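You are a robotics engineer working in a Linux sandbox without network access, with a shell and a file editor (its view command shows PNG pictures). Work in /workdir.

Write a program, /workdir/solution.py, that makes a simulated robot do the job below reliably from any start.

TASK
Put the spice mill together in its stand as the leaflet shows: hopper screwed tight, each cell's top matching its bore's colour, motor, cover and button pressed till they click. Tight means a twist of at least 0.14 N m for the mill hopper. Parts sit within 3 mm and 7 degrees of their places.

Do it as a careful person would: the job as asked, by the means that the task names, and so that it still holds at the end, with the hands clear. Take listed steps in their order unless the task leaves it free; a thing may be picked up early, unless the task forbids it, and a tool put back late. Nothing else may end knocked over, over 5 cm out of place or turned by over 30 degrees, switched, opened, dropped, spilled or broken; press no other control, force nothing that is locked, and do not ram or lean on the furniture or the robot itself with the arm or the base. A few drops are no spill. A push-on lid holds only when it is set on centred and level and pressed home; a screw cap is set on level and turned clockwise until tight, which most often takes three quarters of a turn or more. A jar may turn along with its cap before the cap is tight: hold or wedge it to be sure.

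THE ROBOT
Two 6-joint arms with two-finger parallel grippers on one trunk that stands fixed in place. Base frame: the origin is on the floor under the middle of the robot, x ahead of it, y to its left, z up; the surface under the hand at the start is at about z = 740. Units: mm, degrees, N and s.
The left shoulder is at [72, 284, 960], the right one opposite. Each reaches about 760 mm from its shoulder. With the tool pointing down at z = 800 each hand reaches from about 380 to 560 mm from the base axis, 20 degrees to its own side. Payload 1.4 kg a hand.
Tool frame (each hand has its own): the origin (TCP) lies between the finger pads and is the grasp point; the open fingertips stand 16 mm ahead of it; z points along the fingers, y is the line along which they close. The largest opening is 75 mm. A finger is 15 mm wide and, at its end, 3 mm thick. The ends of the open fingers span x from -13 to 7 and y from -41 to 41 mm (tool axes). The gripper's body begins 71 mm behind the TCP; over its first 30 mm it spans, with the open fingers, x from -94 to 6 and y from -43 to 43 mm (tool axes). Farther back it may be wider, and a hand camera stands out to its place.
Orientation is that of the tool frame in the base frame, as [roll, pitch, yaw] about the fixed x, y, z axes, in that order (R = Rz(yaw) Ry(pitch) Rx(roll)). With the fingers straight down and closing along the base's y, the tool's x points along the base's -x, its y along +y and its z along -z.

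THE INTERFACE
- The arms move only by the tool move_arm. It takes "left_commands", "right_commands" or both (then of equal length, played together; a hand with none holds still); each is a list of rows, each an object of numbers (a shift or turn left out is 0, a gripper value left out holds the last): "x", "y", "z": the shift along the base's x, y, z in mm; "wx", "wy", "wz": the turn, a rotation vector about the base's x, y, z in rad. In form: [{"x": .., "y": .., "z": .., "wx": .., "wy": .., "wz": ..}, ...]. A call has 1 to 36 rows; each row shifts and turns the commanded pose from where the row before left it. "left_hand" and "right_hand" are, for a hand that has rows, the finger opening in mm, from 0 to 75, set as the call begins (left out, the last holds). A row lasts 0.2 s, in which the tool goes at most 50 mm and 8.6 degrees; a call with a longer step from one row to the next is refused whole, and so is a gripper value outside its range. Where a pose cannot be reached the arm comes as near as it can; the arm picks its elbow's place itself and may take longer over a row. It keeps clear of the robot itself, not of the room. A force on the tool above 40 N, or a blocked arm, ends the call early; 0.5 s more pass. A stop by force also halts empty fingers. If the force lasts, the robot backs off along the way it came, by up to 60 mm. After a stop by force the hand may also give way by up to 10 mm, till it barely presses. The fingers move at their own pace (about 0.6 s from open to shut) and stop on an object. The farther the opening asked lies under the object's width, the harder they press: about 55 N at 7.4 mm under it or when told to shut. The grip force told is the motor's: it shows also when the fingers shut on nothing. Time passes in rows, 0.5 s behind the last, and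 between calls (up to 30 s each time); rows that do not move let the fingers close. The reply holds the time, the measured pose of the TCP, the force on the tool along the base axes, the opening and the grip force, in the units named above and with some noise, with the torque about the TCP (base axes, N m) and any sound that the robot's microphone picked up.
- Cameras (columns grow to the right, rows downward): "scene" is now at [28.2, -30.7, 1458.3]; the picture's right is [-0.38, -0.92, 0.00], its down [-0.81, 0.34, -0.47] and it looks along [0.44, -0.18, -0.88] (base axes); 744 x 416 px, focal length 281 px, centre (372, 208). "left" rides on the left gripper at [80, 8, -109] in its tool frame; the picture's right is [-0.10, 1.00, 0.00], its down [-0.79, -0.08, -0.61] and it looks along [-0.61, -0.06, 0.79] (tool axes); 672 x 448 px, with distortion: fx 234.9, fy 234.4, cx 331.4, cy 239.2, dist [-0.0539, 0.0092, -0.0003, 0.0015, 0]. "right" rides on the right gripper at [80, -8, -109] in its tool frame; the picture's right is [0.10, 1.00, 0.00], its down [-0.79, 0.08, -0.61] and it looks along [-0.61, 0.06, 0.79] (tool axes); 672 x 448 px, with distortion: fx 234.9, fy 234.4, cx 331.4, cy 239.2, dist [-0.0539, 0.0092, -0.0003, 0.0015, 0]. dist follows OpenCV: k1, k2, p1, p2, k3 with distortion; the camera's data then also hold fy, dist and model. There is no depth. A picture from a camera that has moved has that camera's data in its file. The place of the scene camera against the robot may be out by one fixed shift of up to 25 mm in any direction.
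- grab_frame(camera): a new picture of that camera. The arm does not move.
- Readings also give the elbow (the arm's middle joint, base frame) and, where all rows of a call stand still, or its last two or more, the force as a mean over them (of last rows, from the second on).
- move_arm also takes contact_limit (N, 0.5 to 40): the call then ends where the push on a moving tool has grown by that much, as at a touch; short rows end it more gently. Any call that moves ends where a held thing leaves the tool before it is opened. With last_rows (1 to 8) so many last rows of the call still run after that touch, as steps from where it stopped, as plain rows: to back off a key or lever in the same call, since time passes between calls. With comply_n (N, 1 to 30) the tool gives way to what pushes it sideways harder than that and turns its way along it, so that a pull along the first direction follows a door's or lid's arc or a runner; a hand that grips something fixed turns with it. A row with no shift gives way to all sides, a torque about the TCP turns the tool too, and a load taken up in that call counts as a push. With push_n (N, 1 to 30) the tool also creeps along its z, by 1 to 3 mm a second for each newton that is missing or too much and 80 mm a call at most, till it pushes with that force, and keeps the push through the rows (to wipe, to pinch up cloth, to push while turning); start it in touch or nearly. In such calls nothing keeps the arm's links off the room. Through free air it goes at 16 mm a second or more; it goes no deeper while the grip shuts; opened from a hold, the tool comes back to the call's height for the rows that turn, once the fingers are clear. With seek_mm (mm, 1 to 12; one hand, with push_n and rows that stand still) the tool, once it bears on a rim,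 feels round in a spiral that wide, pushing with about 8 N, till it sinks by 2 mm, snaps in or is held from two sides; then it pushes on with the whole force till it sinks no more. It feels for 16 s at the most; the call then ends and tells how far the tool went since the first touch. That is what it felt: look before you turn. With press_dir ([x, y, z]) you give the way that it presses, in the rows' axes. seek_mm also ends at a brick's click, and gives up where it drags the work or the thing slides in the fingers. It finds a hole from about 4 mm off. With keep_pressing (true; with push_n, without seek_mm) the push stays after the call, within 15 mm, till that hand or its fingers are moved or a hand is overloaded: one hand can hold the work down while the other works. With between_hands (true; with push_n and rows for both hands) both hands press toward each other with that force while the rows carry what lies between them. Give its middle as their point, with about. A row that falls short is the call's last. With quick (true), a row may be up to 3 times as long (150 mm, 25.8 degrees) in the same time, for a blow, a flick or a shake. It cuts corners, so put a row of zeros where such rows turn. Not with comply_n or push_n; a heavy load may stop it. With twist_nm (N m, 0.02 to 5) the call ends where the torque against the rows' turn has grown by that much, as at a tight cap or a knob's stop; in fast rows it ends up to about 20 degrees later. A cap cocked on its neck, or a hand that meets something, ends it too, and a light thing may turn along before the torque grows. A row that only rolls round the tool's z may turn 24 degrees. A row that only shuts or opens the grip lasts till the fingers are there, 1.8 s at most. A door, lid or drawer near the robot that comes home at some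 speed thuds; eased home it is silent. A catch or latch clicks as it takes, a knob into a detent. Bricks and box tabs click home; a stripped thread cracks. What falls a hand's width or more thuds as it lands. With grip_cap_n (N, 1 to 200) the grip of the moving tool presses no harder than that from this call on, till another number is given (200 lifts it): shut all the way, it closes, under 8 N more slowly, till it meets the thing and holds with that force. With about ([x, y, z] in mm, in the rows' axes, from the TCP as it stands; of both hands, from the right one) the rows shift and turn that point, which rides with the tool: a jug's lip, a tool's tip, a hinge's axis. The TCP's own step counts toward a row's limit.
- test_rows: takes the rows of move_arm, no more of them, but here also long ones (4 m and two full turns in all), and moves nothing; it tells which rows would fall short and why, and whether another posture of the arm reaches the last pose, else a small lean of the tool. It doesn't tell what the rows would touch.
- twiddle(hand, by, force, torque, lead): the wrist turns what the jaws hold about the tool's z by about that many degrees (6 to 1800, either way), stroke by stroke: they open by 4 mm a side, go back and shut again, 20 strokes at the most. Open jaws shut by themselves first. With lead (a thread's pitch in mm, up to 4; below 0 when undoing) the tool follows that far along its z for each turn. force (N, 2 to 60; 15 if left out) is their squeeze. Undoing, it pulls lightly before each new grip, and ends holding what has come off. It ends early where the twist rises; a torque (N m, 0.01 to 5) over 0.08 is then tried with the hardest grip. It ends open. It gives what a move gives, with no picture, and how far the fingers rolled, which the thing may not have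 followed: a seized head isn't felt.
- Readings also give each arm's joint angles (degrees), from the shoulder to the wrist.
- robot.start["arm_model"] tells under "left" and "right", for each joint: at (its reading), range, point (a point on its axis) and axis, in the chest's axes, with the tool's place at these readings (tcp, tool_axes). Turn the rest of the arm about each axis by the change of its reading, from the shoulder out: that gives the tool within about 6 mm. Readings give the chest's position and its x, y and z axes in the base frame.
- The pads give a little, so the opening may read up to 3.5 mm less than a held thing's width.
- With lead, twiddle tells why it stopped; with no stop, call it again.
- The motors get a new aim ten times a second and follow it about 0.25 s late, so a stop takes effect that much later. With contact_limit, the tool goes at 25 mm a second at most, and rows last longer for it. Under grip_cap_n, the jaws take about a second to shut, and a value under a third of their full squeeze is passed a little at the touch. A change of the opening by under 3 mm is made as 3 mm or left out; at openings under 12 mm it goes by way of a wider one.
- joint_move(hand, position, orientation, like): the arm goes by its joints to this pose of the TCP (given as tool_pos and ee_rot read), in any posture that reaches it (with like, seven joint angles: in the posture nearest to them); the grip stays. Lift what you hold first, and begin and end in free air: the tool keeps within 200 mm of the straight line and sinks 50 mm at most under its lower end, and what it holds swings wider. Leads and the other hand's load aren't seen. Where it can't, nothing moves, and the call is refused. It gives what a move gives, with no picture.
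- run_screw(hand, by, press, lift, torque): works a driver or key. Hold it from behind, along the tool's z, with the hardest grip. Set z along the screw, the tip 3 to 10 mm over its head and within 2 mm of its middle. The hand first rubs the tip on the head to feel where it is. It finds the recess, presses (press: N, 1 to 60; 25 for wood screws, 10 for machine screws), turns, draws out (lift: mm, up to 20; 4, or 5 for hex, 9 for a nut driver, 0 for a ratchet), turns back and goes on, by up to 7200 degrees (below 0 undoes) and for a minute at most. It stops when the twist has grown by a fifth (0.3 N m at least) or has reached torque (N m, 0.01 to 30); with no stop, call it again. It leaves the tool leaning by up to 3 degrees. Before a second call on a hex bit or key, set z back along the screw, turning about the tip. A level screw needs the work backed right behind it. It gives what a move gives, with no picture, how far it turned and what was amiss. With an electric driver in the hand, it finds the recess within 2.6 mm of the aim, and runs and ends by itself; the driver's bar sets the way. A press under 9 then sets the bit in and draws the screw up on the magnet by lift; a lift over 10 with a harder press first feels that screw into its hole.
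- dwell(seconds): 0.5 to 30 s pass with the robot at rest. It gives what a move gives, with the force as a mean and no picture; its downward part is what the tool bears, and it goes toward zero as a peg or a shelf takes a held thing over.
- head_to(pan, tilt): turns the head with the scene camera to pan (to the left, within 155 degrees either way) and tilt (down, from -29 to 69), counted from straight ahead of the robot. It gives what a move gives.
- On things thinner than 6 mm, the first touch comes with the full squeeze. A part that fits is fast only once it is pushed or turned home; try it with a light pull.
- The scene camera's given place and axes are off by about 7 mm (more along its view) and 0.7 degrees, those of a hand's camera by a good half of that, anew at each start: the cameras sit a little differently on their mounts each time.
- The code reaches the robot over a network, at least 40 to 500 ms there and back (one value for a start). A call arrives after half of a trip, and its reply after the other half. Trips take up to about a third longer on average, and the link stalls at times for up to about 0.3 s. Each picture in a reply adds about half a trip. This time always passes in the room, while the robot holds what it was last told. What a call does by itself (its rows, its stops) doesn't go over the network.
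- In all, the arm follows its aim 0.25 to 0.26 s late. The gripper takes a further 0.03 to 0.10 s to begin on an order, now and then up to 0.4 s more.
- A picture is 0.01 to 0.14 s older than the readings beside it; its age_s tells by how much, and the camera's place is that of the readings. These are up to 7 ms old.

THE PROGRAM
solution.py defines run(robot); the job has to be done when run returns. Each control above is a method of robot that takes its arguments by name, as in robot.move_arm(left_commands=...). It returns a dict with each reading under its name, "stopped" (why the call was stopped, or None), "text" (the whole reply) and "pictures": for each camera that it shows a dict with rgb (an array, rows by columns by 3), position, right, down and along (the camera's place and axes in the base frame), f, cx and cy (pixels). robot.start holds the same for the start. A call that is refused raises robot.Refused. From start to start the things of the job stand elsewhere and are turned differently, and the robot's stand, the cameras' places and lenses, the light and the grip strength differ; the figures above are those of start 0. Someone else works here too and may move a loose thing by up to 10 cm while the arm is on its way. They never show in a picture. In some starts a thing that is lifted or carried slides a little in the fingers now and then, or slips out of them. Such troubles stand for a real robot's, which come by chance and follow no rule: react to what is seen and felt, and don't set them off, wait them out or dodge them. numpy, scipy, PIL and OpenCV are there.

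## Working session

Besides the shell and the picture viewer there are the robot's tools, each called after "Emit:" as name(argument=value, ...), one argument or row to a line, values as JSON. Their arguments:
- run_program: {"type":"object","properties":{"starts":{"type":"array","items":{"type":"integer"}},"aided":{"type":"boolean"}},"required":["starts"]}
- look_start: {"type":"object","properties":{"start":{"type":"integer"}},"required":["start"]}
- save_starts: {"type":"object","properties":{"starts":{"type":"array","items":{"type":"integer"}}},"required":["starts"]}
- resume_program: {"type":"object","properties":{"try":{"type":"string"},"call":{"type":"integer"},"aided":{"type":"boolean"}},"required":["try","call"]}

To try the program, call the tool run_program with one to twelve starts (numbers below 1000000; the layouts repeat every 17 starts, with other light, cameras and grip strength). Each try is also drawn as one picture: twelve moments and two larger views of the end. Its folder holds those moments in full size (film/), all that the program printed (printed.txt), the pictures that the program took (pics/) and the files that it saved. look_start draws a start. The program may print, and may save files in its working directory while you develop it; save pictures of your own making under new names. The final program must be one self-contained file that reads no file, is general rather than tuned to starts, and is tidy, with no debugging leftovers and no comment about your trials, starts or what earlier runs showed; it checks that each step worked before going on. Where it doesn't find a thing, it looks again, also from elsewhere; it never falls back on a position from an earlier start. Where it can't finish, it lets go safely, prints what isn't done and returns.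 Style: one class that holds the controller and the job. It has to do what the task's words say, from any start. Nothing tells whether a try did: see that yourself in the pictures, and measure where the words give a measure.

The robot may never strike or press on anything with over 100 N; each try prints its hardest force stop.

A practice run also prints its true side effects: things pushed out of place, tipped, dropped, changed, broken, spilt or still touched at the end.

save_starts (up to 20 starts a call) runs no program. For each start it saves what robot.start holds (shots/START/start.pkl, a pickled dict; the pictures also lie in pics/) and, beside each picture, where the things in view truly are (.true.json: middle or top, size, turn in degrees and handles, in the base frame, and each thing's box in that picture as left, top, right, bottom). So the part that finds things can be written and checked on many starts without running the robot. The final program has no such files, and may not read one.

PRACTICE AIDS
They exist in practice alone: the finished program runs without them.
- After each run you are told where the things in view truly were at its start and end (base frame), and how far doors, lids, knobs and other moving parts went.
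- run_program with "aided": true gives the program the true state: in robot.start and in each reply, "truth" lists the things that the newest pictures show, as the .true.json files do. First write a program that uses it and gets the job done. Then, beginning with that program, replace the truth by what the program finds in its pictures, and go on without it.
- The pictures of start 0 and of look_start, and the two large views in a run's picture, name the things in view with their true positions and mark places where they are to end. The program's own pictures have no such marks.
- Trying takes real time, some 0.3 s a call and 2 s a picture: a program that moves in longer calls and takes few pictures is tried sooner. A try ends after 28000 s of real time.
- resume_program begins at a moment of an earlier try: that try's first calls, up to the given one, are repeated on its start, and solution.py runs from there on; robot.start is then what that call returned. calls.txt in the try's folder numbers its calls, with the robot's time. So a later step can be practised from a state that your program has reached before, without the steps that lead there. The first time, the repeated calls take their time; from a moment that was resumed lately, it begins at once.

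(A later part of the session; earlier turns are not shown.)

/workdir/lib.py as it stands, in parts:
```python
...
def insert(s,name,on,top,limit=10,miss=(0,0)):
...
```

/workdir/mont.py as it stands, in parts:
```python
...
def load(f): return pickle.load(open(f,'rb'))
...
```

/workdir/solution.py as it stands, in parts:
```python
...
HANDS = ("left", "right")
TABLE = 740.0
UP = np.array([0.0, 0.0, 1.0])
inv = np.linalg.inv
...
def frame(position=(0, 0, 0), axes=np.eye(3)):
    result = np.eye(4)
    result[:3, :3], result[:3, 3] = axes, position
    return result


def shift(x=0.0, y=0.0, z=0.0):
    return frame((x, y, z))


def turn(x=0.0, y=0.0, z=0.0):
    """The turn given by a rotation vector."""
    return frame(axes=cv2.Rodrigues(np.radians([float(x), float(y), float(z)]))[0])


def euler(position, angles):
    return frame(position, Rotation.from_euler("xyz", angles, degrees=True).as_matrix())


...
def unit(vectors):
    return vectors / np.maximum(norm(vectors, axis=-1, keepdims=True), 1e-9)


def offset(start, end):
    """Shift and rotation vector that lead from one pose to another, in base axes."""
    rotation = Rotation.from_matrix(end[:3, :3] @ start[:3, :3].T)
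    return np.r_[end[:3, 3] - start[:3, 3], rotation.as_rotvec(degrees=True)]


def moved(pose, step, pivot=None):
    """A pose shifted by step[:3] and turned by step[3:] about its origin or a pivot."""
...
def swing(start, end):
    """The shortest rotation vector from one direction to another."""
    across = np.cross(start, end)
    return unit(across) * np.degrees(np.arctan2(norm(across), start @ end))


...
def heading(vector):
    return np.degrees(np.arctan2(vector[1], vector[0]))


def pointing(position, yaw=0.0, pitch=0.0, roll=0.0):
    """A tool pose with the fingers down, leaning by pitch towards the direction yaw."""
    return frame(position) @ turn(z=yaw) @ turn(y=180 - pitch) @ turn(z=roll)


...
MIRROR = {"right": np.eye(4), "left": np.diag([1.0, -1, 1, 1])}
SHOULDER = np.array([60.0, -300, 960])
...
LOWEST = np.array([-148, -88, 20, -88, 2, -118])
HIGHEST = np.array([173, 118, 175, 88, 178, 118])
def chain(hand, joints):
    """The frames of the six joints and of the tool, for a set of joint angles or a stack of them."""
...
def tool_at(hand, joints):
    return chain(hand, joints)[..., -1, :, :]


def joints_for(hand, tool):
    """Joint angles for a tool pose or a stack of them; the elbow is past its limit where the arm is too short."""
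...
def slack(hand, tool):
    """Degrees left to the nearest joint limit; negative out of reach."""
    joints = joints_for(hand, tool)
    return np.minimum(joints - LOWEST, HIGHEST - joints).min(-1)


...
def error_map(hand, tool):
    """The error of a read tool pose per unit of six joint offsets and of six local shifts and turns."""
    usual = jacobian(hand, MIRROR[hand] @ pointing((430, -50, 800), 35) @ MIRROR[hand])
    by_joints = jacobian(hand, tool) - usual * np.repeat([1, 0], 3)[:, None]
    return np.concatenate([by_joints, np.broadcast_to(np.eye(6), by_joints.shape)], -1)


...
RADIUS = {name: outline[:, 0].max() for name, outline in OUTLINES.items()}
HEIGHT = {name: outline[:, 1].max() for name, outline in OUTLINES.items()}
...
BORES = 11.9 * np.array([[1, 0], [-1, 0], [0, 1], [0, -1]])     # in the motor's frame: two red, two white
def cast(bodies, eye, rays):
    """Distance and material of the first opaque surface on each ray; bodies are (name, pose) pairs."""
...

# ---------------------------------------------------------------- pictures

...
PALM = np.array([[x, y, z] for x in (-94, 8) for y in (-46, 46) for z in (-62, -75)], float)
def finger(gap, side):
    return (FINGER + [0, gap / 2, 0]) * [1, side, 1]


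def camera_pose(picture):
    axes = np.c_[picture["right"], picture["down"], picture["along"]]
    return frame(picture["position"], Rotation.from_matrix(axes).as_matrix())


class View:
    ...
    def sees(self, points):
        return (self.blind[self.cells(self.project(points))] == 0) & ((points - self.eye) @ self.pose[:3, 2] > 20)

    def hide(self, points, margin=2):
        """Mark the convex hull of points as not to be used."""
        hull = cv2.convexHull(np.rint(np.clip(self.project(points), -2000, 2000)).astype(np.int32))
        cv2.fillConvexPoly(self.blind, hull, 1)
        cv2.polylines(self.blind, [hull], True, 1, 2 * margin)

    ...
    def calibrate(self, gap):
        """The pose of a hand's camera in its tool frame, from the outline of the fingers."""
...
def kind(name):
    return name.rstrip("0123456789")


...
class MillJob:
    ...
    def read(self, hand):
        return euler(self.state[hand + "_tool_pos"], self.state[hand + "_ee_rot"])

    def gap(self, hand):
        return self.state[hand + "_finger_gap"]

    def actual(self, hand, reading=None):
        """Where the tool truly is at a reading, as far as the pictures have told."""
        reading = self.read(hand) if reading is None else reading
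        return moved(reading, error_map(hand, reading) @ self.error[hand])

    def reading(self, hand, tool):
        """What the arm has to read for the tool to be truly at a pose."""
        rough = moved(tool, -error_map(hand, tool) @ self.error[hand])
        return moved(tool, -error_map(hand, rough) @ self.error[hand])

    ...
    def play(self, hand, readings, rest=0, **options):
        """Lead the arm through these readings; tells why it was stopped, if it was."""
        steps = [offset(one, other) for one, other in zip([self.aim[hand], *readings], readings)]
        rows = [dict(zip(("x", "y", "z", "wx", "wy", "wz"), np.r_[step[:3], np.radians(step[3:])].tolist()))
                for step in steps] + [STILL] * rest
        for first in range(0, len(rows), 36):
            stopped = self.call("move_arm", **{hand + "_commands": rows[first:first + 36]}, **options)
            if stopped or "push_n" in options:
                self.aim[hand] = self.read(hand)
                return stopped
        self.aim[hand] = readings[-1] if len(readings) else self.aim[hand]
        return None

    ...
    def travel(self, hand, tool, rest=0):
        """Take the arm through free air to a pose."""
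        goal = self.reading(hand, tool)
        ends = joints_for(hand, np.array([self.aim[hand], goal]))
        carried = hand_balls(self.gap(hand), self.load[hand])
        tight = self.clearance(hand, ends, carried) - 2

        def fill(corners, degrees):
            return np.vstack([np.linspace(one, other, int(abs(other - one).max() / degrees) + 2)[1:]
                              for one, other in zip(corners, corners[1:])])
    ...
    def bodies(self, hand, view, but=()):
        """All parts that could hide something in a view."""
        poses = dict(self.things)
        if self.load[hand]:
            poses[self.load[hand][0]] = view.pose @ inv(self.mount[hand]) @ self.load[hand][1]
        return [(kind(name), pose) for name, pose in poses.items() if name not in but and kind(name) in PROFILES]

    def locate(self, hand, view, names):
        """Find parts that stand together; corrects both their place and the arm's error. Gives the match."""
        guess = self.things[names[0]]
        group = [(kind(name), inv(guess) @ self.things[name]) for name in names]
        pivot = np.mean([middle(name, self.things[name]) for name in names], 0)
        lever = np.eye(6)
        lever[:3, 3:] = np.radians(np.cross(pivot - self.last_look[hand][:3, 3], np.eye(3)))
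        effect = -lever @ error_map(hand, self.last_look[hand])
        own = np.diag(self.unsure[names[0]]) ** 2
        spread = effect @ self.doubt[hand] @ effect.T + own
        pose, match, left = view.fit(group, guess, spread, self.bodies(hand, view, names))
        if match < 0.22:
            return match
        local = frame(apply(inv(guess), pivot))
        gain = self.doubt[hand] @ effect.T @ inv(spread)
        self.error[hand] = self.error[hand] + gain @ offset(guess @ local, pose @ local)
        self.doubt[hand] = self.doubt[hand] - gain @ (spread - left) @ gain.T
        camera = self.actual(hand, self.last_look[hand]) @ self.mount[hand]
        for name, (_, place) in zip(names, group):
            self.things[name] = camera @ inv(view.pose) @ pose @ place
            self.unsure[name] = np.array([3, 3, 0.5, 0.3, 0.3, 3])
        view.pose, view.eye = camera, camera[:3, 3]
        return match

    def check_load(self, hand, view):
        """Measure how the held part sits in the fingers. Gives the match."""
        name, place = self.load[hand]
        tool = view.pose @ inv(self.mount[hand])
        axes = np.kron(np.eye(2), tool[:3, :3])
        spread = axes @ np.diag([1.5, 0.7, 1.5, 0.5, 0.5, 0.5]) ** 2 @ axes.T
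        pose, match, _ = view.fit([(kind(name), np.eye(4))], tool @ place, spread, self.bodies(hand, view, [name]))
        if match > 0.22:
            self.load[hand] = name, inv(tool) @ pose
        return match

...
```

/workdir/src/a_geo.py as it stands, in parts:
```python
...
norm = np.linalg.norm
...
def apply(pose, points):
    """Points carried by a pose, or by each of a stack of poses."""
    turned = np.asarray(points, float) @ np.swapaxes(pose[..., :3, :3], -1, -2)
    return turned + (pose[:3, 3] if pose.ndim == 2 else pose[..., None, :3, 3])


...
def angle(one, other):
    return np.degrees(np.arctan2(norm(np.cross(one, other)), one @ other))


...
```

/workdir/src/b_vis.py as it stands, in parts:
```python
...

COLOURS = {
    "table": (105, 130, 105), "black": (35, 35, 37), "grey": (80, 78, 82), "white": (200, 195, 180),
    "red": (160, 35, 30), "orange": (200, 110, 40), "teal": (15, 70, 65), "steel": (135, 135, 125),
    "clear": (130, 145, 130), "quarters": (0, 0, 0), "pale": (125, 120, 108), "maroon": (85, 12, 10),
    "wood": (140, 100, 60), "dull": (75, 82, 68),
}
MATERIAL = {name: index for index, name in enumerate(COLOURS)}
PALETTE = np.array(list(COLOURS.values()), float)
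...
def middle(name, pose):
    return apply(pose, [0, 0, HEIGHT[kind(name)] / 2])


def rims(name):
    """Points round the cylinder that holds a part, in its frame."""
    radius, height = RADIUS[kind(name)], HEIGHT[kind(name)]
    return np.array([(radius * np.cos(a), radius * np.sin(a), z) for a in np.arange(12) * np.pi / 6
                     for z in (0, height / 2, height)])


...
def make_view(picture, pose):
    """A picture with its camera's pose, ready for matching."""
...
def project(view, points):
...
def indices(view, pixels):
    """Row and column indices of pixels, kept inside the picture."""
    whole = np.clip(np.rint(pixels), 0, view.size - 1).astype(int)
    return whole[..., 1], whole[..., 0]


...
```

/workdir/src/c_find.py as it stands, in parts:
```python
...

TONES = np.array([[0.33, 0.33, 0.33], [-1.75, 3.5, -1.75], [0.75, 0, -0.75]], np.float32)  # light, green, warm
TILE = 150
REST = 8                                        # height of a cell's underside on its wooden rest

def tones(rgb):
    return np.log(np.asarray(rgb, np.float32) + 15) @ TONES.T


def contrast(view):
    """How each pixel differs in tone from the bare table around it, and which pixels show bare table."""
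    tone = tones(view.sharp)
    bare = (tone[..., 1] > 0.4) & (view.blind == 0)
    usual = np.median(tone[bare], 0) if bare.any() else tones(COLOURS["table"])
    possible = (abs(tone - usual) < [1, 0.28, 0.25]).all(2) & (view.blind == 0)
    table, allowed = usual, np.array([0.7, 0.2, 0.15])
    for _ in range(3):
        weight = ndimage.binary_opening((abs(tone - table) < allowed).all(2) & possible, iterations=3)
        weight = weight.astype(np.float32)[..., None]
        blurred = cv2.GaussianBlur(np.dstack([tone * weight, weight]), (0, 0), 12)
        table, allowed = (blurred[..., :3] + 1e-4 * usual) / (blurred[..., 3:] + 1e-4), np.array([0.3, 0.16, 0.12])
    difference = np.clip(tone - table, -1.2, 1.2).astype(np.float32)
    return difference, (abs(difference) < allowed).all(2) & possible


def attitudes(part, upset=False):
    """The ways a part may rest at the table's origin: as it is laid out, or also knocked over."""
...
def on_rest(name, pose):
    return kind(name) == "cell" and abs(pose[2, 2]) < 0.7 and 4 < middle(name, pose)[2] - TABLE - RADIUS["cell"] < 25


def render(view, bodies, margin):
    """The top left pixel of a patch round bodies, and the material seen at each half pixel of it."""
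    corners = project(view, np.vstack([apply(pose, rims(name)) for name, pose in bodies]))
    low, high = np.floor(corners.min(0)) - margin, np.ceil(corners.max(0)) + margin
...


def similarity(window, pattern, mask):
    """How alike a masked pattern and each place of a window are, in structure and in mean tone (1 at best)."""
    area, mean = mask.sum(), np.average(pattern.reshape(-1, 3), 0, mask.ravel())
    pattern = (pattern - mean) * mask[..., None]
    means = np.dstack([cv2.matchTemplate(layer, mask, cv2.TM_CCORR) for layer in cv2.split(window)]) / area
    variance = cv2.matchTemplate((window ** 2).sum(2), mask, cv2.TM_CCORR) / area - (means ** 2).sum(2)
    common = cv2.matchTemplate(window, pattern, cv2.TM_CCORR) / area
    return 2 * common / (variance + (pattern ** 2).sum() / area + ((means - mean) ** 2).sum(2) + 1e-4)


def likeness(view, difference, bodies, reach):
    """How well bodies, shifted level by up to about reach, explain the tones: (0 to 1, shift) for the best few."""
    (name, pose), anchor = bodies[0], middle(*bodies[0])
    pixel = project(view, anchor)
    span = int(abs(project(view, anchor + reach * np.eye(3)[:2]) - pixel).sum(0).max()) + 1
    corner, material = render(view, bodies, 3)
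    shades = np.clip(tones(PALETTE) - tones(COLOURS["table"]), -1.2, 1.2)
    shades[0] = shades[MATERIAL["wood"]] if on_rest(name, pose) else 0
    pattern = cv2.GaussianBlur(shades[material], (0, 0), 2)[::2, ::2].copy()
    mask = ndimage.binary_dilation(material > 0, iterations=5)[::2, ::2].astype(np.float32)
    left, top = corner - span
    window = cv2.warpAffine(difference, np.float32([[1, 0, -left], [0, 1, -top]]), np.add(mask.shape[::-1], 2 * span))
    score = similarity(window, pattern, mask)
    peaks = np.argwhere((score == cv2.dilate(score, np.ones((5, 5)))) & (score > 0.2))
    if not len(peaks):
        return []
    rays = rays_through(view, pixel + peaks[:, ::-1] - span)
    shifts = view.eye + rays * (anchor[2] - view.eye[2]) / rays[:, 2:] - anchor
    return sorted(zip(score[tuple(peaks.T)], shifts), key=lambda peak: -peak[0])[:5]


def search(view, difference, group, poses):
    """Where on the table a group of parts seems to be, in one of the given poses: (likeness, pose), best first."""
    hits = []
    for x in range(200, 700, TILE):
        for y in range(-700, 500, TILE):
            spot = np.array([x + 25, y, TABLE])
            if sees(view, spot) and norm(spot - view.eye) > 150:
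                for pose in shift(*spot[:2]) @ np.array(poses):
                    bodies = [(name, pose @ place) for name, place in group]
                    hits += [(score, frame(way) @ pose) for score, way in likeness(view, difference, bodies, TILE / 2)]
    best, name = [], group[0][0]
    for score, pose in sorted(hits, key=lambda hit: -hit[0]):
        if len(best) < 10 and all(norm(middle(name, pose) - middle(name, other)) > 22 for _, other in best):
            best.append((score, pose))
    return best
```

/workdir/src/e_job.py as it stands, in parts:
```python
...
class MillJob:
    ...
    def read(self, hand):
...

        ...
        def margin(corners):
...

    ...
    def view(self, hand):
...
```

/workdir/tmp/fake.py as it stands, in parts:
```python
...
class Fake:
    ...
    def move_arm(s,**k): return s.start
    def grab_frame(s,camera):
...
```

```bash
cd /workdir && python - <<'E'
s=open('src/b_vis.py').read()
old=s[s.index('COLOURS = {'):s.index('MATERIAL =')]
s=s.replace(old,'''COLOURS = {
    "table": (105, 130, 105), "black": (34, 37, 33), "grey": (74, 78, 77), "white": (195, 200, 182),
    "red": (148, 48, 38), "orange": (190, 108, 50), "teal": (35, 65, 57), "steel": (135, 133, 117),
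    "clear": (122, 137, 121), "quarters": (0, 0, 0), "pale": (105, 106, 97), "maroon": (75, 26, 20),
    "wood": (120, 90, 55), "dull": (73, 86, 67),
}
''')
open('src/b_vis.py','w').write(s)
s=open('src/c_find.py').read()
s=s.replace("[[0.33, 0.33, 0.33], [-1.75","[[0.17, 0.17, 0.17], [-1.75")
s=s.replace("[1, 0.28, 0.25]","[0.5, 0.28, 0.25]").replace("[0.7, 0.2, 0.15]","[0.35, 0.2, 0.15]").replace("[0.3, 0.16, 0.12]","[0.15, 0.16, 0.12]")
s=s.replace('''    difference = np.clip(tone - table, -1.2, 1.2).astype(np.float32)
    return difference, (abs(difference) < allowed).all(2) & possible
''','''    return tamed(tone - table), (abs(tone - table) < allowed).all(2) & possible
''')
s=s.replace('''def contrast(''','''def tamed(difference):
    """A difference of tones as its direction and its size, neither of which grows past a bound."""
    size = (difference ** 2).sum(-1, keepdims=True)
    return np.dstack([difference / np.sqrt(size + 0.25), 1.3 * size / (size + 0.06)]).astype(np.float32)


def contrast(''')
s=s.replace("reshape(-1, 3), 0, mask","reshape(-1, 4), 0, mask").replace("+ ((means - mean)","+ 2 * ((means - mean)")
old=s[s.index("    corner, material = render(view, bodies, 3)"):s.index("    left, top = ")]
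s=s.replace(old,'''    corner, material = render(view, bodies, 4)
    colours, border = PALETTE[material].astype(np.float32), 7
    if on_rest(name, pose):
        colours[material == 0], border = COLOURS["wood"], 5
    pattern = tamed(tones(cv2.GaussianBlur(colours, (0, 0), 1.6)[::2, ::2]) - tones(COLOURS["table"]))
    mask = ndimage.binary_dilation(material > 0, iterations=border)[::2, ::2].astype(np.float32)
''')
s=s.replace("score > 0.2","score > 0.3")
s+='''

def silhouette(view, name, pose, margin):
    """The pixels that a part covers, with a margin."""
    mask = np.zeros(view.blind.shape, np.uint8)
    hull = cv2.convexHull(np.rint(project(view, apply(pose, rims(name)))).astype(np.int32))
    cv2.fillConvexPoly(mask, hull, 1)
    return cv2.polylines(mask, [hull], True, 1, 2 * margin) > 0
'''
open('src/c_find.py','w').write(s)
E
cat > tmp/sv.py <<'E'
import sys; sys.path.insert(0,'/workdir')
from dev import *
for s,p,C,T in load('tmp/sdata.pkl')[int(sys.argv[1]):int(sys.argv[2])]:
    v=make_view(p,C); t0=time.time(); D,bare=contrast(v); out=[]
    for n in ('motor','stand','button','cell','cone','foot','hopper','cover'):
        H=search(v,D,[(n,np.eye(4))],attitudes(n)); Q=[q for m,q in T if m==n]; o=[]; k=4 if n=='cell' else 1
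        for sc,P in H[:k+1]:
            t=min(Q,key=lambda t:norm(middle(n,t)-middle(n,P))) if Q else np.eye(4); d=norm(middle(n,P)-middle(n,t))
            o.append(f"{sc*100:.0f}"+((f"/{angle(P[:3,2],t[:3,2]):.0f}°" if angle(P[:3,2],t[:3,2])>12 else '') if d<10 else '(%d,%d)'%tuple(middle(n,P)[:2]) if n=='cover' else 'x'))
            if d<10: D[silhouette(v,n,P,9 if n=='cell' else 1)]=0
        out.append(n[:3]+' '+' '.join(o))
    print(s,'%.0fs'%(time.time()-t0),'; '.join(out),flush=True)
E
python tmp/sv.py 0 12 > tmp/o1 & python tmp/sv.py 12 24 > tmp/o2; wait; cat tmp/o1 tmp/o2
```

```text
10 12s mot 91 56x; sta 89 47x; but 94 55x; cel 66 61 60 60 53x; con 36x 35; foo 89 76x; hop 78 58x; cov 76/179° 51(474,-792)
8 16s mot 95 53x; sta 95 42x; but 94 56x; cel 76 76 74 73 56x; con 93 41x; foo 91 68x; hop 88 50x; cov 86/180° 51(667,-293)
1 14s mot 89 58x; sta 90 42x; but 95 52x; cel 67 67 64 64 64x; con 91 37x; foo 81 69x; hop 54x 50; cov 77 46(608,-281)
15 15s mot 89 71x; sta 86 40x; but 90 59x; cel 77 74 73 73x 73; con 85 39x; foo 84 72x; hop 73 49x; cov 68(643,-221) 50(663,-337)
0 13s mot 94 54x; sta 75 36x; but 87 59x; cel 64x 61x 57 54x 51x; con 85 34x; foo 91 69x; hop 71 35x; cov 65/176° 59(237,-350)
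1 15s mot 89 56x; sta 61 47x; but 88 51x; cel 65 64 64 61 48x; con 37x 34x; foo 83 68x; hop 54x 49; cov 55(618,166) 46(611,-278)
2 14s mot 77 60x; sta 94 40x; but 94 46x; cel 73 73 70x 68 63; con 87 39x; foo 89 76x; hop 74 46x; cov 86 45(479,-592)
3 14s mot 88 61x; sta 91 36x; but 92 51x; cel 65x 57 55 54 51; con 90 32x; foo 87 66x; hop 45x 36x; cov 67 56(544,209)
4 14s mot 91 56x; sta 81 39x; but 93 53x; cel 67x 67 60 55 53x; con 88 33x; foo 88 59x; hop 60 45x; cov 65 56(177,-602)
5 15s mot 90 52x; sta 41 39x; but 94 75x; cel 78 75 72 60x 59x; con 84 52x; foo 87 69x; hop 84 51x; cov 66/178° 49(705,-287)
6 19s mot 82 44x; sta 89 43x; but 58x 53x; cel 71 69 67 66 54x; con 77 30x; foo 72x 58x; hop 76 46x; cov 54(574,16) 45(729,-52)
8 16s mot 95 53x; sta 91 48x; but 92 53x; cel 79 79 76 76 57x; con 40x 38x; foo 70x 62x; hop 49x 42x; cov 86/180° 53(506,210)
9 14s mot 55x 48x; sta 84 39x; but 54x 47x; cel 78 77 68 63 48x; con ; foo 88 73x; hop 51x 40x; cov 48(577,120) 46(542,-97)
10 13s mot 90 58x; sta 90 50x; but 93 56x; cel 65 64 60 59 54x; con 37x 35; foo 77x 61x; hop 79 57x; cov 76/179° 51(595,-341)
11 15s mot 90 56x; sta 92 40x; but 92 56x; cel 74 73 71 66 54x; con 91 33x; foo 87 74x; hop 83 53x; cov 68/178° 49(626,-388)
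12 16s mot 86 49x; sta 89 44x; but 94 57x; cel 77 73 64 48x 47x; con 37x 33x; foo 73x 71; hop 56x 35x; cov 61/170° 46(761,-214)
13 14s mot 73 60x; sta 88 39x; but 92 52x; cel 66 65 59 56x 52x; con 62 38x; foo 73x 57x; hop 68 49x; cov 50(568,167) 50(625,-114)
14 17s mot 55x 55x; sta 78 44x; but 94 68x; cel 76 76 75 69 67x; con 92 45x; foo 94 71x; hop 47x 40x; cov 73(609,-242) 54(620,-387)
15 16s mot 88 54x; sta 76 39x; but 88 49x; cel 74 73 72 71x 70; con 90 35x; foo 82 74x; hop 48x 38x; cov 51(433,-434) 51(643,-221)
16 13s mot 53x 52x; sta 91 36x; but 73 60x; cel 72 66 63 55x 54; con 41x; foo 82 74x; hop 78 52x; cov 51(623,-386) 47(538,131)
17 16s mot 93 52x; sta 91 35x; but 91 43x; cel 79 76 64 61 57x; con 87 48x; foo 87 72x; hop 65 34x; cov 72(324,-544) 42(431,-56)
18 13s mot 92 53x; sta 92 39x; but 93 52x; cel 76 75 74 70 60x; con 90 37x; foo 84 68x; hop 62 42x; cov 80 49(658,-283)
19 18s mot 90 58x; sta 93 38x; but 93 50x; cel 73 72 72 71 67x; con 90 41x; foo 82 76x; hop 83 51x; cov 80 50(598,-282)
20 15s mot 88 65x; sta 93 42x; but 92 50x; cel 70 67 66 65 58x; con 86 40x; foo 87 72x; hop 65 38x; cov 82 51(477,-279)
```

```bash
cd /workdir && python - <<'E'
s=open('src/c_find.py').read()
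s=s.replace('''TILE = 150
''','''LIKENESS = {"motor": 0.7, "stand": 0.55, "button": 0.77, "cell": 0.52, "cone": 0.55, "foot": 0.77, "hopper": 0.58,
            "cover": 0.58}                      # the least that counts as found, in the order of searching
TILE = 150
GRID = np.stack(np.mgrid[100:860:10, -850:660:10, TABLE:TABLE + 400:10], -1)
''')
old=s[s.index("def search("):s.index("def silhouette")]
s=s.replace(old,'''def search(view, difference, group, poses):
    """Where on the table a group of parts seems to be, in one of the given poses: (likeness, pose), best first."""
    name = group[0][0]

    def near(pose, reach):
        bodies = [(part, pose @ place) for part, place in group]
        return [(score, frame(way) @ pose) for score, way in likeness(view, difference, bodies, reach)]

    def distinct(hits, count):
        best = []
        for score, pose in sorted(hits, key=lambda hit: -hit[0]):
            if len(best) < count and all(norm(middle(name, pose) - middle(name, other)) > 22 for _, other in best):
                best.append((score, pose))
        return best

    hits, best = [], []
    for spot in np.mgrid[240:700:TILE, -650:450:TILE, TABLE:TABLE + 1].reshape(3, -1).T:
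        sight = spot - view.eye
        if 150 < norm(sight) < -3 * sight[2] and angle(sight, view.pose[:3, 2]) < 55:
            hits += [hit for pose in shift(*spot[:2]) @ np.array(poses) for hit in near(pose, TILE / 2)]
    for _, rough in distinct(hits, 10):
        best += [hit for pose in shift(*middle(name, rough)[:2]) @ np.array(poses) for hit in near(pose, 8)]
    return distinct(best, 10)


''')
s+='''

def chart(view, difference, free):
    """From the pixels that show free table: the distance to foreign things in GRID, and the room on the table."""
    wood = tamed(tones([[COLOURS["wood"]]]) - tones(COLOURS["table"]))
    flat = ndimage.binary_dilation(ndimage.binary_opening(norm(difference - wood, axis=2) < 0.3), iterations=5)
    taken = ndimage.binary_closing(ndimage.binary_opening(~free), iterations=2, border_value=1)
    at = indices(view, project(view, GRID))
    ground = ndimage.binary_opening(~taken[at][..., 0], iterations=3)
    table = np.zeros(ground.shape, np.uint8)
    cv2.fillConvexPoly(table, cv2.convexHull(np.argwhere(ground)[:, ::-1].astype(np.int32)), 1)
    standing = (taken & ~flat)[at] & ndimage.binary_erosion(table, iterations=2, border_value=0)[..., None]
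    solid = np.logical_and.accumulate(standing & (GRID[..., 2] < TABLE + 200), 2)
    solid[-1] = True
    return ndimage.distance_transform_edt(~solid, 10) - 5, ndimage.distance_transform_edt(~taken[at][..., 0], 10) - 5


def halved(view):
    """A view at half its resolution."""
    small = {key: cv2.resize(getattr(view, key), None, fx=0.5, fy=0.5, interpolation=cv2.INTER_AREA)
             for key in ("rgb", "sharp", "blind")}
    small.update(focal=view.focal / 2, centre=view.centre / 2 - 0.25, size=view.size // 2)
    return SimpleNamespace(**{**vars(view), **small})
'''
s=s.replace('''    return tamed(tone - table), (abs''','''    return tamed((tone - table) * (view.blind == 0)[..., None]), (abs''')
open('src/c_find.py','w').write(s)
E
cat > src/d_plan.py <<'E'


# ---------------------------------------------------------------- bulk and grasps

GRIPPER = np.array(
    [[x, y, -85, 21] for x in (-78, -44, -10) for y in (-28, 0, 28)]
    + [[-44, 0, z, 38] for z in (-120, -150)] + [[10, 0, -115, 15], [45, 0, -115, 15], [84, 0, -115, 21]], float)
BULK = {**HEIGHT, "cover": 74}                  # heights to keep clear of
ANCHOR = np.array([0.0, 0, 8])                  # the point between the pads that is put on a part's axis
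WALL = 37                                       # radius of the middle of the stand's wall
GRIP_HEIGHT = {"stand": 18, "foot": 29, "cone": 51, "hopper": 23, "motor": 38, "cell": 43, "cover": 48, "button": 0}
WIDTH = {"stand": 22, "foot": 51, "cone": 12, "hopper": 50, "motor": 44.4, "cell": 14, "cover": 51, "button": 24}
OPENING = {"stand": 38, "foot": 75, "cone": 40, "hopper": 75, "motor": 72, "cell": 30, "cover": 75, "button": 50}


def lying(pose):
    return abs(pose[2, 2]) < 0.7


def lower_end(name, pose):
    return apply(pose, [0, 0, HEIGHT[kind(name)] * (pose[2, 2] < 0)])


def hand_balls(gap, load=None):
    """Balls (x, y, z, radius) in the tool frame that cover the hand and its load, a (name, pose) pair."""
    balls = [GRIPPER]
    for side in (-1, 1):
        back, heel, tip, edge, waist, knuckle, root, far = finger(gap, side)
        for ends in ((heel, back), (tip, edge), (edge, waist), (waist, knuckle), (back, far),
                     (heel + [0, 3 * side, 0], (root + far) / 2)):
            balls.append(np.c_[np.linspace(*ends, 5), np.zeros(5)])
    if load:
        balls.append(np.pad(apply(load[1], rims(load[0])), ((0, 0), (0, 1))))
    return np.vstack(balls)


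def arm_balls(hand, joints, carried):
    """Centres and radii of balls that cover an arm and the balls it carries, for a stack of joint angles."""
    frames = chain(hand, joints)
    spots = frames[:, :, :3, 3]
    links = np.stack([spots[:, index] + share * (spots[:, index + 1] - spots[:, index])
                      for index, shares in ((1, (0.5, 0.75)), (2, (0, 0.25, 0.5, 0.75)), (3, (0,)), (4, (0, 1)))
                      for share in shares], 1)
    return (np.concatenate([links, apply(frames[:, -1], carried[:, :3])], 1),
            np.r_[np.full(links.shape[1], 50), carried[:, 3]])


def distance_to(name, pose, points):
    """Signed distance of points from the cylinder round a part."""
    local = apply(inv(pose), points)
    out = np.hypot(local[..., 0], local[..., 1]) - RADIUS[kind(name)]
    over = np.maximum(-local[..., 2], local[..., 2] - BULK[kind(name)])
    return np.hypot(np.maximum(out, 0), np.maximum(over, 0)) + np.minimum(np.maximum(out, over), 0)


def backed(tool, distance):
    """The tool drawn back and up from a grasp, within the plane of its pads."""
    across, along = tool[..., :3, 1], tool[..., :3, 2]
    result = np.array(tool)
    result[..., :3, 3] += distance * unit(unit(UP - across * across[..., 2:]) - along)
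    return result


def grasp(name, pose, height, yaw, pitch, lean=0, side=0):
    """The tool pose that holds a part at a height on its axis, raised till the tips clear what it rests on."""
    part = kind(name)
    floor = TABLE + (12 if part == "stand" else REST + 1 if on_rest(name, pose) else 1)
    plane = frame(apply(pose, [0, 0, height])) @ turn(z=yaw) @ shift(y=side) @ turn(x=lean)
    tool = plane @ turn(y=180 - pitch) @ frame(-ANCHOR)
    tips = apply(tool, np.vstack([finger(OPENING[part], way)[:4] for way in (-1, 1)]))
    return frame(plane[:3, 2] * max(floor - tips[:, 2].min(), 0) / plane[2, 2]) @ tool


def grip_height(name, end_up):
    """Where on its axis a part is held, if its top (end_up 1) or its bottom (-1) is to point up."""
    return GRIP_HEIGHT[kind(name)] if end_up > 0 else HEIGHT[kind(name)] - GRIP_HEIGHT[kind(name)]


def grasps(name, pose, end_up):
    """Tool poses that would hold a part where it rests, and what speaks against each."""
    part, yaw, height = kind(name), heading(pose[:3, 2]), grip_height(name, end_up)
    if on_rest(name, pose):
        ways = [(HEIGHT[part] / 2, yaw + flip, pitch, 0, 0) for flip in (0, 180) for pitch in (0, 10, 20, 30)]
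    elif lying(pose):
        ways = [(height, yaw + flip, pitch, lean, 0) for flip in (0, 180) for pitch in range(-30, 51, 10)
                for lean in (range(-32, 33, 8) if RADIUS[part] > 20 else (0,))]
    else:
        height = max(height, HEIGHT[part] - height) if pose[2, 2] * end_up < 0 and part == "cell" else height
        ways = [(height, yaw, pitch, 0, side) for yaw in range(0, 360, 10)
                for pitch in (0, 10, 20, 30, 38, 45, 50, 55, 60)
                for side in ((-WALL, WALL) if part == "stand" else (0,))]
    return (np.array([grasp(name, pose, *way) for way in ways]),
            np.array([(pitch / 40) ** 2 + (lean / 20) ** 2 for _, _, pitch, lean, _ in ways]))


def squeezed(name, place):
    """A part's pose in the tool frame once the pads have centred it."""
    if kind(name) == "stand":
        return place
    centre, axis = middle(name, place), place[:3, 2]
    return moved(place, np.r_[0, -centre[1], 0, swing(axis, unit(axis * [1, 0, 1]))], centre)
E
cat > src/e_job.py <<'E'


# ---------------------------------------------------------------- the job

STEPS = ("stand", "foot", "cone", "hopper", "motor", "cell0", "cell1", "cell2", "cell3", "cover", "button")
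# Heights of a part's lower end over the table: where it ends, where it is let go, and where it enters.
SEAT = {"stand": 0, "foot": 8, "cone": 20, "hopper": 44, "motor": 77, "cell": 105, "cover": 88, "button": 162}
LET_GO = {**SEAT, "hopper": 49, "motor": 78, "cell": 125, "cover": 89}
MOUTH = {"foot": 22, "cone": 52, "hopper": 52, "motor": 85, "cell": 135, "cover": 135, "button": 170}
PLAY = {"foot": 1.2, "cone": 1.2, "hopper": 0.7, "motor": 0.7, "cell": 0.45, "cover": 0.7, "button": 0.6}
BENEATH = {"foot": ["stand"], "cone": ["foot", "stand"], "hopper": ["foot", "cone"], "motor": ["hopper", "foot"],
           "cell": ["motor"], "cover": ["motor"], "button": ["cover"]}
CLICKS = ("motor", "cover", "button")
TIGHT = 0.22                                    # N m, with a margin over the twist that is asked
MATCH = 0.35                                    # the least share of a part's edges that has to be seen
DETOUR = 8                                      # the cost of setting a part aside and taking it anew

OTHER = {"left": "right", "right": "left"}
PARK = {hand: MIRROR[hand] @ pointing((130, -540, 1020), -75) @ MIRROR[hand] for hand in HANDS}
STILL = {"x": 0.0}
DRIFT = np.diag([0] * 6 + [1.5, 1.5, 1.5, 0.3, 0.3, 0.3]) ** 2     # change of an arm's error over 100 mm
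SEEN, SURVEYED = np.array([3, 3, 0.5, 0.3, 0.3, 3]), np.array([10, 10, 0.5, 0.3, 0.3, 10])


def end_up(name):
    """Whether a part ends with its top up (1) or down (-1)."""
    return -1 if name in ("cell2", "cell3") else 1


def bearing(hand, point):
    return heading(point - apply(MIRROR[hand], SHOULDER))


class MillJob:
    """Builds the mill. A step that goes wrong raises RuntimeError and is tried again from what is then seen."""

    def __init__(self, robot):
        self.robot, self.state = robot, robot.start
        self.random = np.random.default_rng(0)
        self.error = {hand: np.zeros(12) for hand in HANDS}
        self.doubt = {hand: np.diag([0.5, 0.8, 0.8, 2, 1.3, 2, 4, 4, 5, 0.5, 0.5, 0.5]) ** 2 for hand in HANDS}
        self.last_look = {hand: self.read(hand) for hand in HANDS}
        self.load = dict.fromkeys(HANDS)
        self.told, self.mount = {}, {}
        for hand in HANDS:
            picture = robot.start["pictures"][hand]
            self.told[hand] = inv(self.read(hand)) @ camera_pose(picture)
            self.mount[hand] = calibrate(make_view(picture, self.told[hand]), self.gap(hand))[0]
        self.things, self.unsure, self.built, self.clicked = {}, {}, [], False
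        self.lost, self.upset, self.refuted = dict.fromkeys(STEPS), set(), []
        self.scene_shift, self.sightings, self.fixes, self.scene = np.zeros(3), {}, [], None
        self.space, self.room = GRID[..., 2] - TABLE - 140, None

    # ------------------------------------------------------------ readings

    def read(self, hand):
        return euler(self.state[hand + "_tool_pos"], self.state[hand + "_ee_rot"])

    def gap(self, hand):
        return self.state[hand + "_finger_gap"]

    def actual(self, hand, reading=None):
        """Where the tool truly is at a reading, as far as the pictures have told."""
        reading = self.read(hand) if reading is None else reading
        return moved(reading, error_map(hand, reading) @ self.error[hand])

    def reading(self, hand, tool):
        """What the arm has to read for the tool to be truly at a pose."""
        rough = moved(tool, -error_map(hand, tool) @ self.error[hand])
        return moved(tool, -error_map(hand, rough) @ self.error[hand])

    def held(self, hand):
        return self.actual(hand) @ self.load[hand][1]

    # ------------------------------------------------------------ moving

    def play(self, hand, readings, rest=0, **options):
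        """Lead the arm through these readings; tells why it was stopped, if it was."""
        steps = [offset(one, other) for one, other in zip([self.read(hand), *readings], readings)]
        rows = [dict(zip(("x", "y", "z", "wx", "wy", "wz"), np.r_[step[:3], np.radians(step[3:])].tolist()))
                for step in steps] + [STILL] * rest
        for first in range(0, len(rows), 36):
            self.state = self.robot.move_arm(**{hand + "_commands": rows[first:first + 36]}, **options)
            self.clicked |= "snap" in (self.state.get("heard") or "")
            stopped = self.state["stopped"]
            if self.load[hand]:
                name = self.load[hand][0]
                if "left the tool" in (stopped or "") or self.gap(hand) < WIDTH[kind(name)] - 4.5:
                    self.lost[name], self.load[hand] = middle(name, self.held(hand)), None
                    self.upset.add(kind(name))
                    raise RuntimeError(f"the {kind(name)} slipped out of the fingers")
            if stopped:
                return stopped
        return None

    def straight(self, hand, start, goal, pace):
        """Readings on the straight way between two, pace mm apart at most."""
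        step = offset(start, goal)
        bend = abs(joints_for(hand, goal) - joints_for(hand, start)).max()
        count = int(max(norm(step[:3]) / pace, norm(step[3:]) / 5, bend / 4)) + 1
        return [moved(start, step * share / count) for share in range(1, count + 1)]

    def line(self, hand, *tools, pace=15.0, rest=0, **options):
        """Move the tool straight to one pose after another."""
        corners = [self.read(hand)] + [self.reading(hand, tool) for tool in tools]
        readings = [pose for ends in zip(corners, corners[1:]) for pose in self.straight(hand, *ends, pace)]
        return self.play(hand, readings, rest, **options)

    def grip(self, hand, opening):
        self.play(hand, [], 1, **{hand + "_hand": float(opening)})

    def lower(self, hand, depth, force=4.0):
        """Go straight down till a touch, by depth at most; tells how far the tool went."""
        start = self.read(hand)
        self.play(hand, self.straight(hand, start, shift(z=-depth) @ start, 1.5), 1, contact_limit=force)
        return start[2, 3] - self.read(hand)[2, 3]

    def clearance(self, hand, joints, carried, skip=()):
        """The least distance of an arm and the balls it carries from everything else, for a stack of joints."""
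        centres, radii = arm_balls(hand, joints, carried)
        foreign = ndimage.map_coordinates(self.space, np.moveaxis(centres - GRID[0, 0, 0], -1, 0) / 10, order=1,
                                          mode="nearest")
        plate = np.maximum(centres[..., 2] - 900, centres[..., 0] - 140)
        room = np.minimum(centres[..., 2] - TABLE + 2, np.minimum(foreign, plate))
        for name, pose in self.things.items():
            if name not in skip:
                room = np.minimum(room, distance_to(name, pose, centres))
        other = OTHER[hand]
        spots, sizes = arm_balls(other, joints_for(other, self.actual(other))[None],
                                 hand_balls(self.gap(other), self.load[other]))
        box = centres.min((0, 1)) - 150, centres.max((0, 1)) + 150
        for spot, size in zip(spots[0], sizes):
            if (box[0] < spot).all() and (spot < box[1]).all():
                room = np.minimum(room, norm(centres - spot, axis=-1) - size - 10)
        return (room - radii).min(1)

    def travel(self, hand, tool, rest=0, **options):
        """Take the arm through free air to a pose."""
        ends = joints_for(hand, np.array([self.actual(hand), tool]))
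        carried = hand_balls(self.gap(hand), self.load[hand])
        tight = self.clearance(hand, ends, carried) - 2
        if tight[1] < -2:
            raise RuntimeError(f"no room for the {hand} arm")

        def fill(corners, degrees):
            return np.vstack([np.linspace(one, other, int(abs(other - one).max() / degrees) + 2)[1:]
                              for one, other in zip(corners, corners[1:])])

        def margin(corners):
            path = fill(corners, 2.5)
            away = abs(path[:, None] - ends).max(2)
            return (self.clearance(hand, path, carried) - np.minimum((tight + 0.7 * away).min(1), 30)).min()

        routes = [ends]
        for _ in range(400):
            shares = np.sort(self.random.uniform(-0.1, 1.1, self.random.integers(1, 3)))[:, None]
            raised = self.random.normal([0, -1, 0.4, 0.3, 0, 0], [0.4, 0.6, 0.8, 0.8, 0.5, 0.5], (len(shares), 6))
            via = ends[0] + shares * (ends[1] - ends[0]) + raised * self.random.uniform(5, 40)
            routes.append([ends[0], *np.clip(via, LOWEST + 15, HIGHEST - 15), ends[1]])
        routes.sort(key=lambda corners: norm(np.diff(corners, axis=0), axis=1).sum())
        route = next((corners for corners in routes if margin(corners) >= 0), None)
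        if route is None:
            raise RuntimeError(f"no free way for the {hand} arm")
        path = fill(route, 0.5)
        poses, readings, last = self.reading(hand, tool_at(hand, path)), [self.read(hand)], ends[0]
        for joints, pose in zip(path[:-1], poses):
            step = offset(readings[-1], pose)
            if norm(step[:3]) > 32 or norm(step[3:]) > 6.5 or abs(joints - last).max() > 5.5:
                readings.append(pose)
                last = joints
        if self.play(hand, readings[1:] + [poses[-1]], rest, **options):
            raise RuntimeError(f"the {hand} arm was stopped on its way")

    def park(self, hand):
        if norm(self.read(hand)[:3, 3] - PARK[hand][:3, 3]) > 50:
            self.travel(hand, PARK[hand], **({} if self.load[hand] else {hand + "_hand": 75.0}))

    # ------------------------------------------------------------ looking over the table

    def stack(self):
        """The parts that stand together, the stand first."""
        return self.built or ["stand"]

    def detect(self, view, difference, names, doubt):
        """Search a view for loose parts and for the stack; gives the pixels that those found cover."""
        covered = np.zeros(view.blind.shape, bool)
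        for part in sorted(LIKENESS, key=lambda part: part != "stand"):
            wanted = [name for name in names if kind(name) == part]
            if not wanted:
                continue
            group, poses = [(part, np.eye(4))], attitudes(part, part in self.upset)
            if part == "stand" and self.built:
                group = [(kind(name), inv(self.things[part]) @ self.things[name]) for name in self.built]
                poses = attitudes("motor" if "motor" in self.built else part)
            for score, pose in search(view, difference, group, poses):
                centre = middle(part, pose)
                if not wanted or score < LIKENESS[part] or any(
                        what == part and norm(centre - where) < 25 for what, where in self.refuted):
                    continue
                name = wanted.pop(0)
                for member, (_, place) in zip(self.stack() if part == "stand" else [name], group):
                    self.things[member], self.unsure[member] = pose @ place, doubt
                    covered |= silhouette(view, member, pose @ place, 3)
                    difference[silhouette(view, member, pose @ place, 1)] = 0
                self.lost.pop(name, None)
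                self.sightings.pop(name, None)
                if not view.lens.any():
                    self.sightings[name] = view.eye - self.scene_shift, unit(centre - view.eye), centre
        return covered

    def survey(self):
        """With the arms out of the way, find the parts on the table and chart what else stands there."""
        for hand in HANDS:
            self.park(hand)
        picture = self.robot.grab_frame(camera="scene")["pictures"]["scene"]
        view = make_view(picture, frame(self.scene_shift) @ camera_pose(picture))
        difference, bare = contrast(view)
        carried = [load[0] for load in self.load.values() if load]
        names = [name for name in STEPS if name not in self.stack()[1:] + carried
                 and (name not in self.things or middle(name, self.things[name])[2] < TABLE + 42)]
        for name in names:
            if kind(name) == "cell" and name in self.things:
                self.lost[name] = middle(name, self.things.pop(name))
        self.scene = picture, difference.copy(), bare | self.detect(view, difference, names, SURVEYED)
        self.redraw()

    def redraw(self):
        picture, difference, free = self.scene
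        view = make_view(picture, frame(self.scene_shift) @ camera_pose(picture))
        self.space, self.room = chart(view, difference, free)

    def correct_scene(self, name):
        """Use a part that a hand has just measured to learn where the scene camera truly is."""
        eye, ray, _ = self.sightings.pop(name)
        self.fixes.append((np.eye(3) - np.outer(ray, ray), middle(name, self.things[name]) - eye))
        for _ in range(3):
            weights = [1 / (1 + (norm(across @ (way - self.scene_shift)) / 12) ** 2) for across, way in self.fixes]
            self.scene_shift = np.linalg.solve(
                0.01 * np.eye(3) + sum(weight * across for weight, (across, _) in zip(weights, self.fixes)),
                sum(weight * across @ way for weight, (across, way) in zip(weights, self.fixes)))
        for other, (eye, ray, centre) in self.sightings.items():
            start = eye + self.scene_shift
            way = start + ray * (centre[2] - start[2]) / ray[2] - centre
            self.sightings[other] = eye, ray, centre + way
            for member in self.stack() if other == "stand" else [other]:
                self.things[member] = frame(way) @ self.things[member]
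        self.redraw()

    def find(self, name):
        """Look for a part that is not where it was: from the head, then with the hands from several places."""
        last = self.lost[name]
        if self.scene is None or last is not None:
            self.survey()
        stations = [(hand, MIRROR[hand] @ shift(*SHOULDER[:2]) @ turn(z=yaw) @ pointing((340, 0, 990), 0, 5)
                     @ MIRROR[hand]) for yaw in (25, 55, -10, -40) for hand in HANDS]
        if last is not None:
            stations.sort(key=lambda station: norm(apply(station[1], [-100, 0, 240]) - last))
        for hand, tool in stations:
            if name not in self.lost:
                return
            self.park(OTHER[hand])
            self.travel(hand, tool, 4)
            view = self.view(hand)
            self.refuted = [(what, where) for what, where in self.refuted if what != kind(name)]
            small = halved(view)
            difference = contrast(small)[0]
            for other, pose in self.things.items():
                if other not in self.lost and other not in self.built and sees(small, middle(other, pose)):
                    difference[silhouette(small, other, pose, 1)] = 0
            self.detect(small, difference, [name], SURVEYED)
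            if name not in self.lost:
                try:
                    self.expect(hand, view, self.stack() if name == "stand" else [name])
                except RuntimeError:
                    continue
        if name in self.lost:
            self.upset.add(kind(name))
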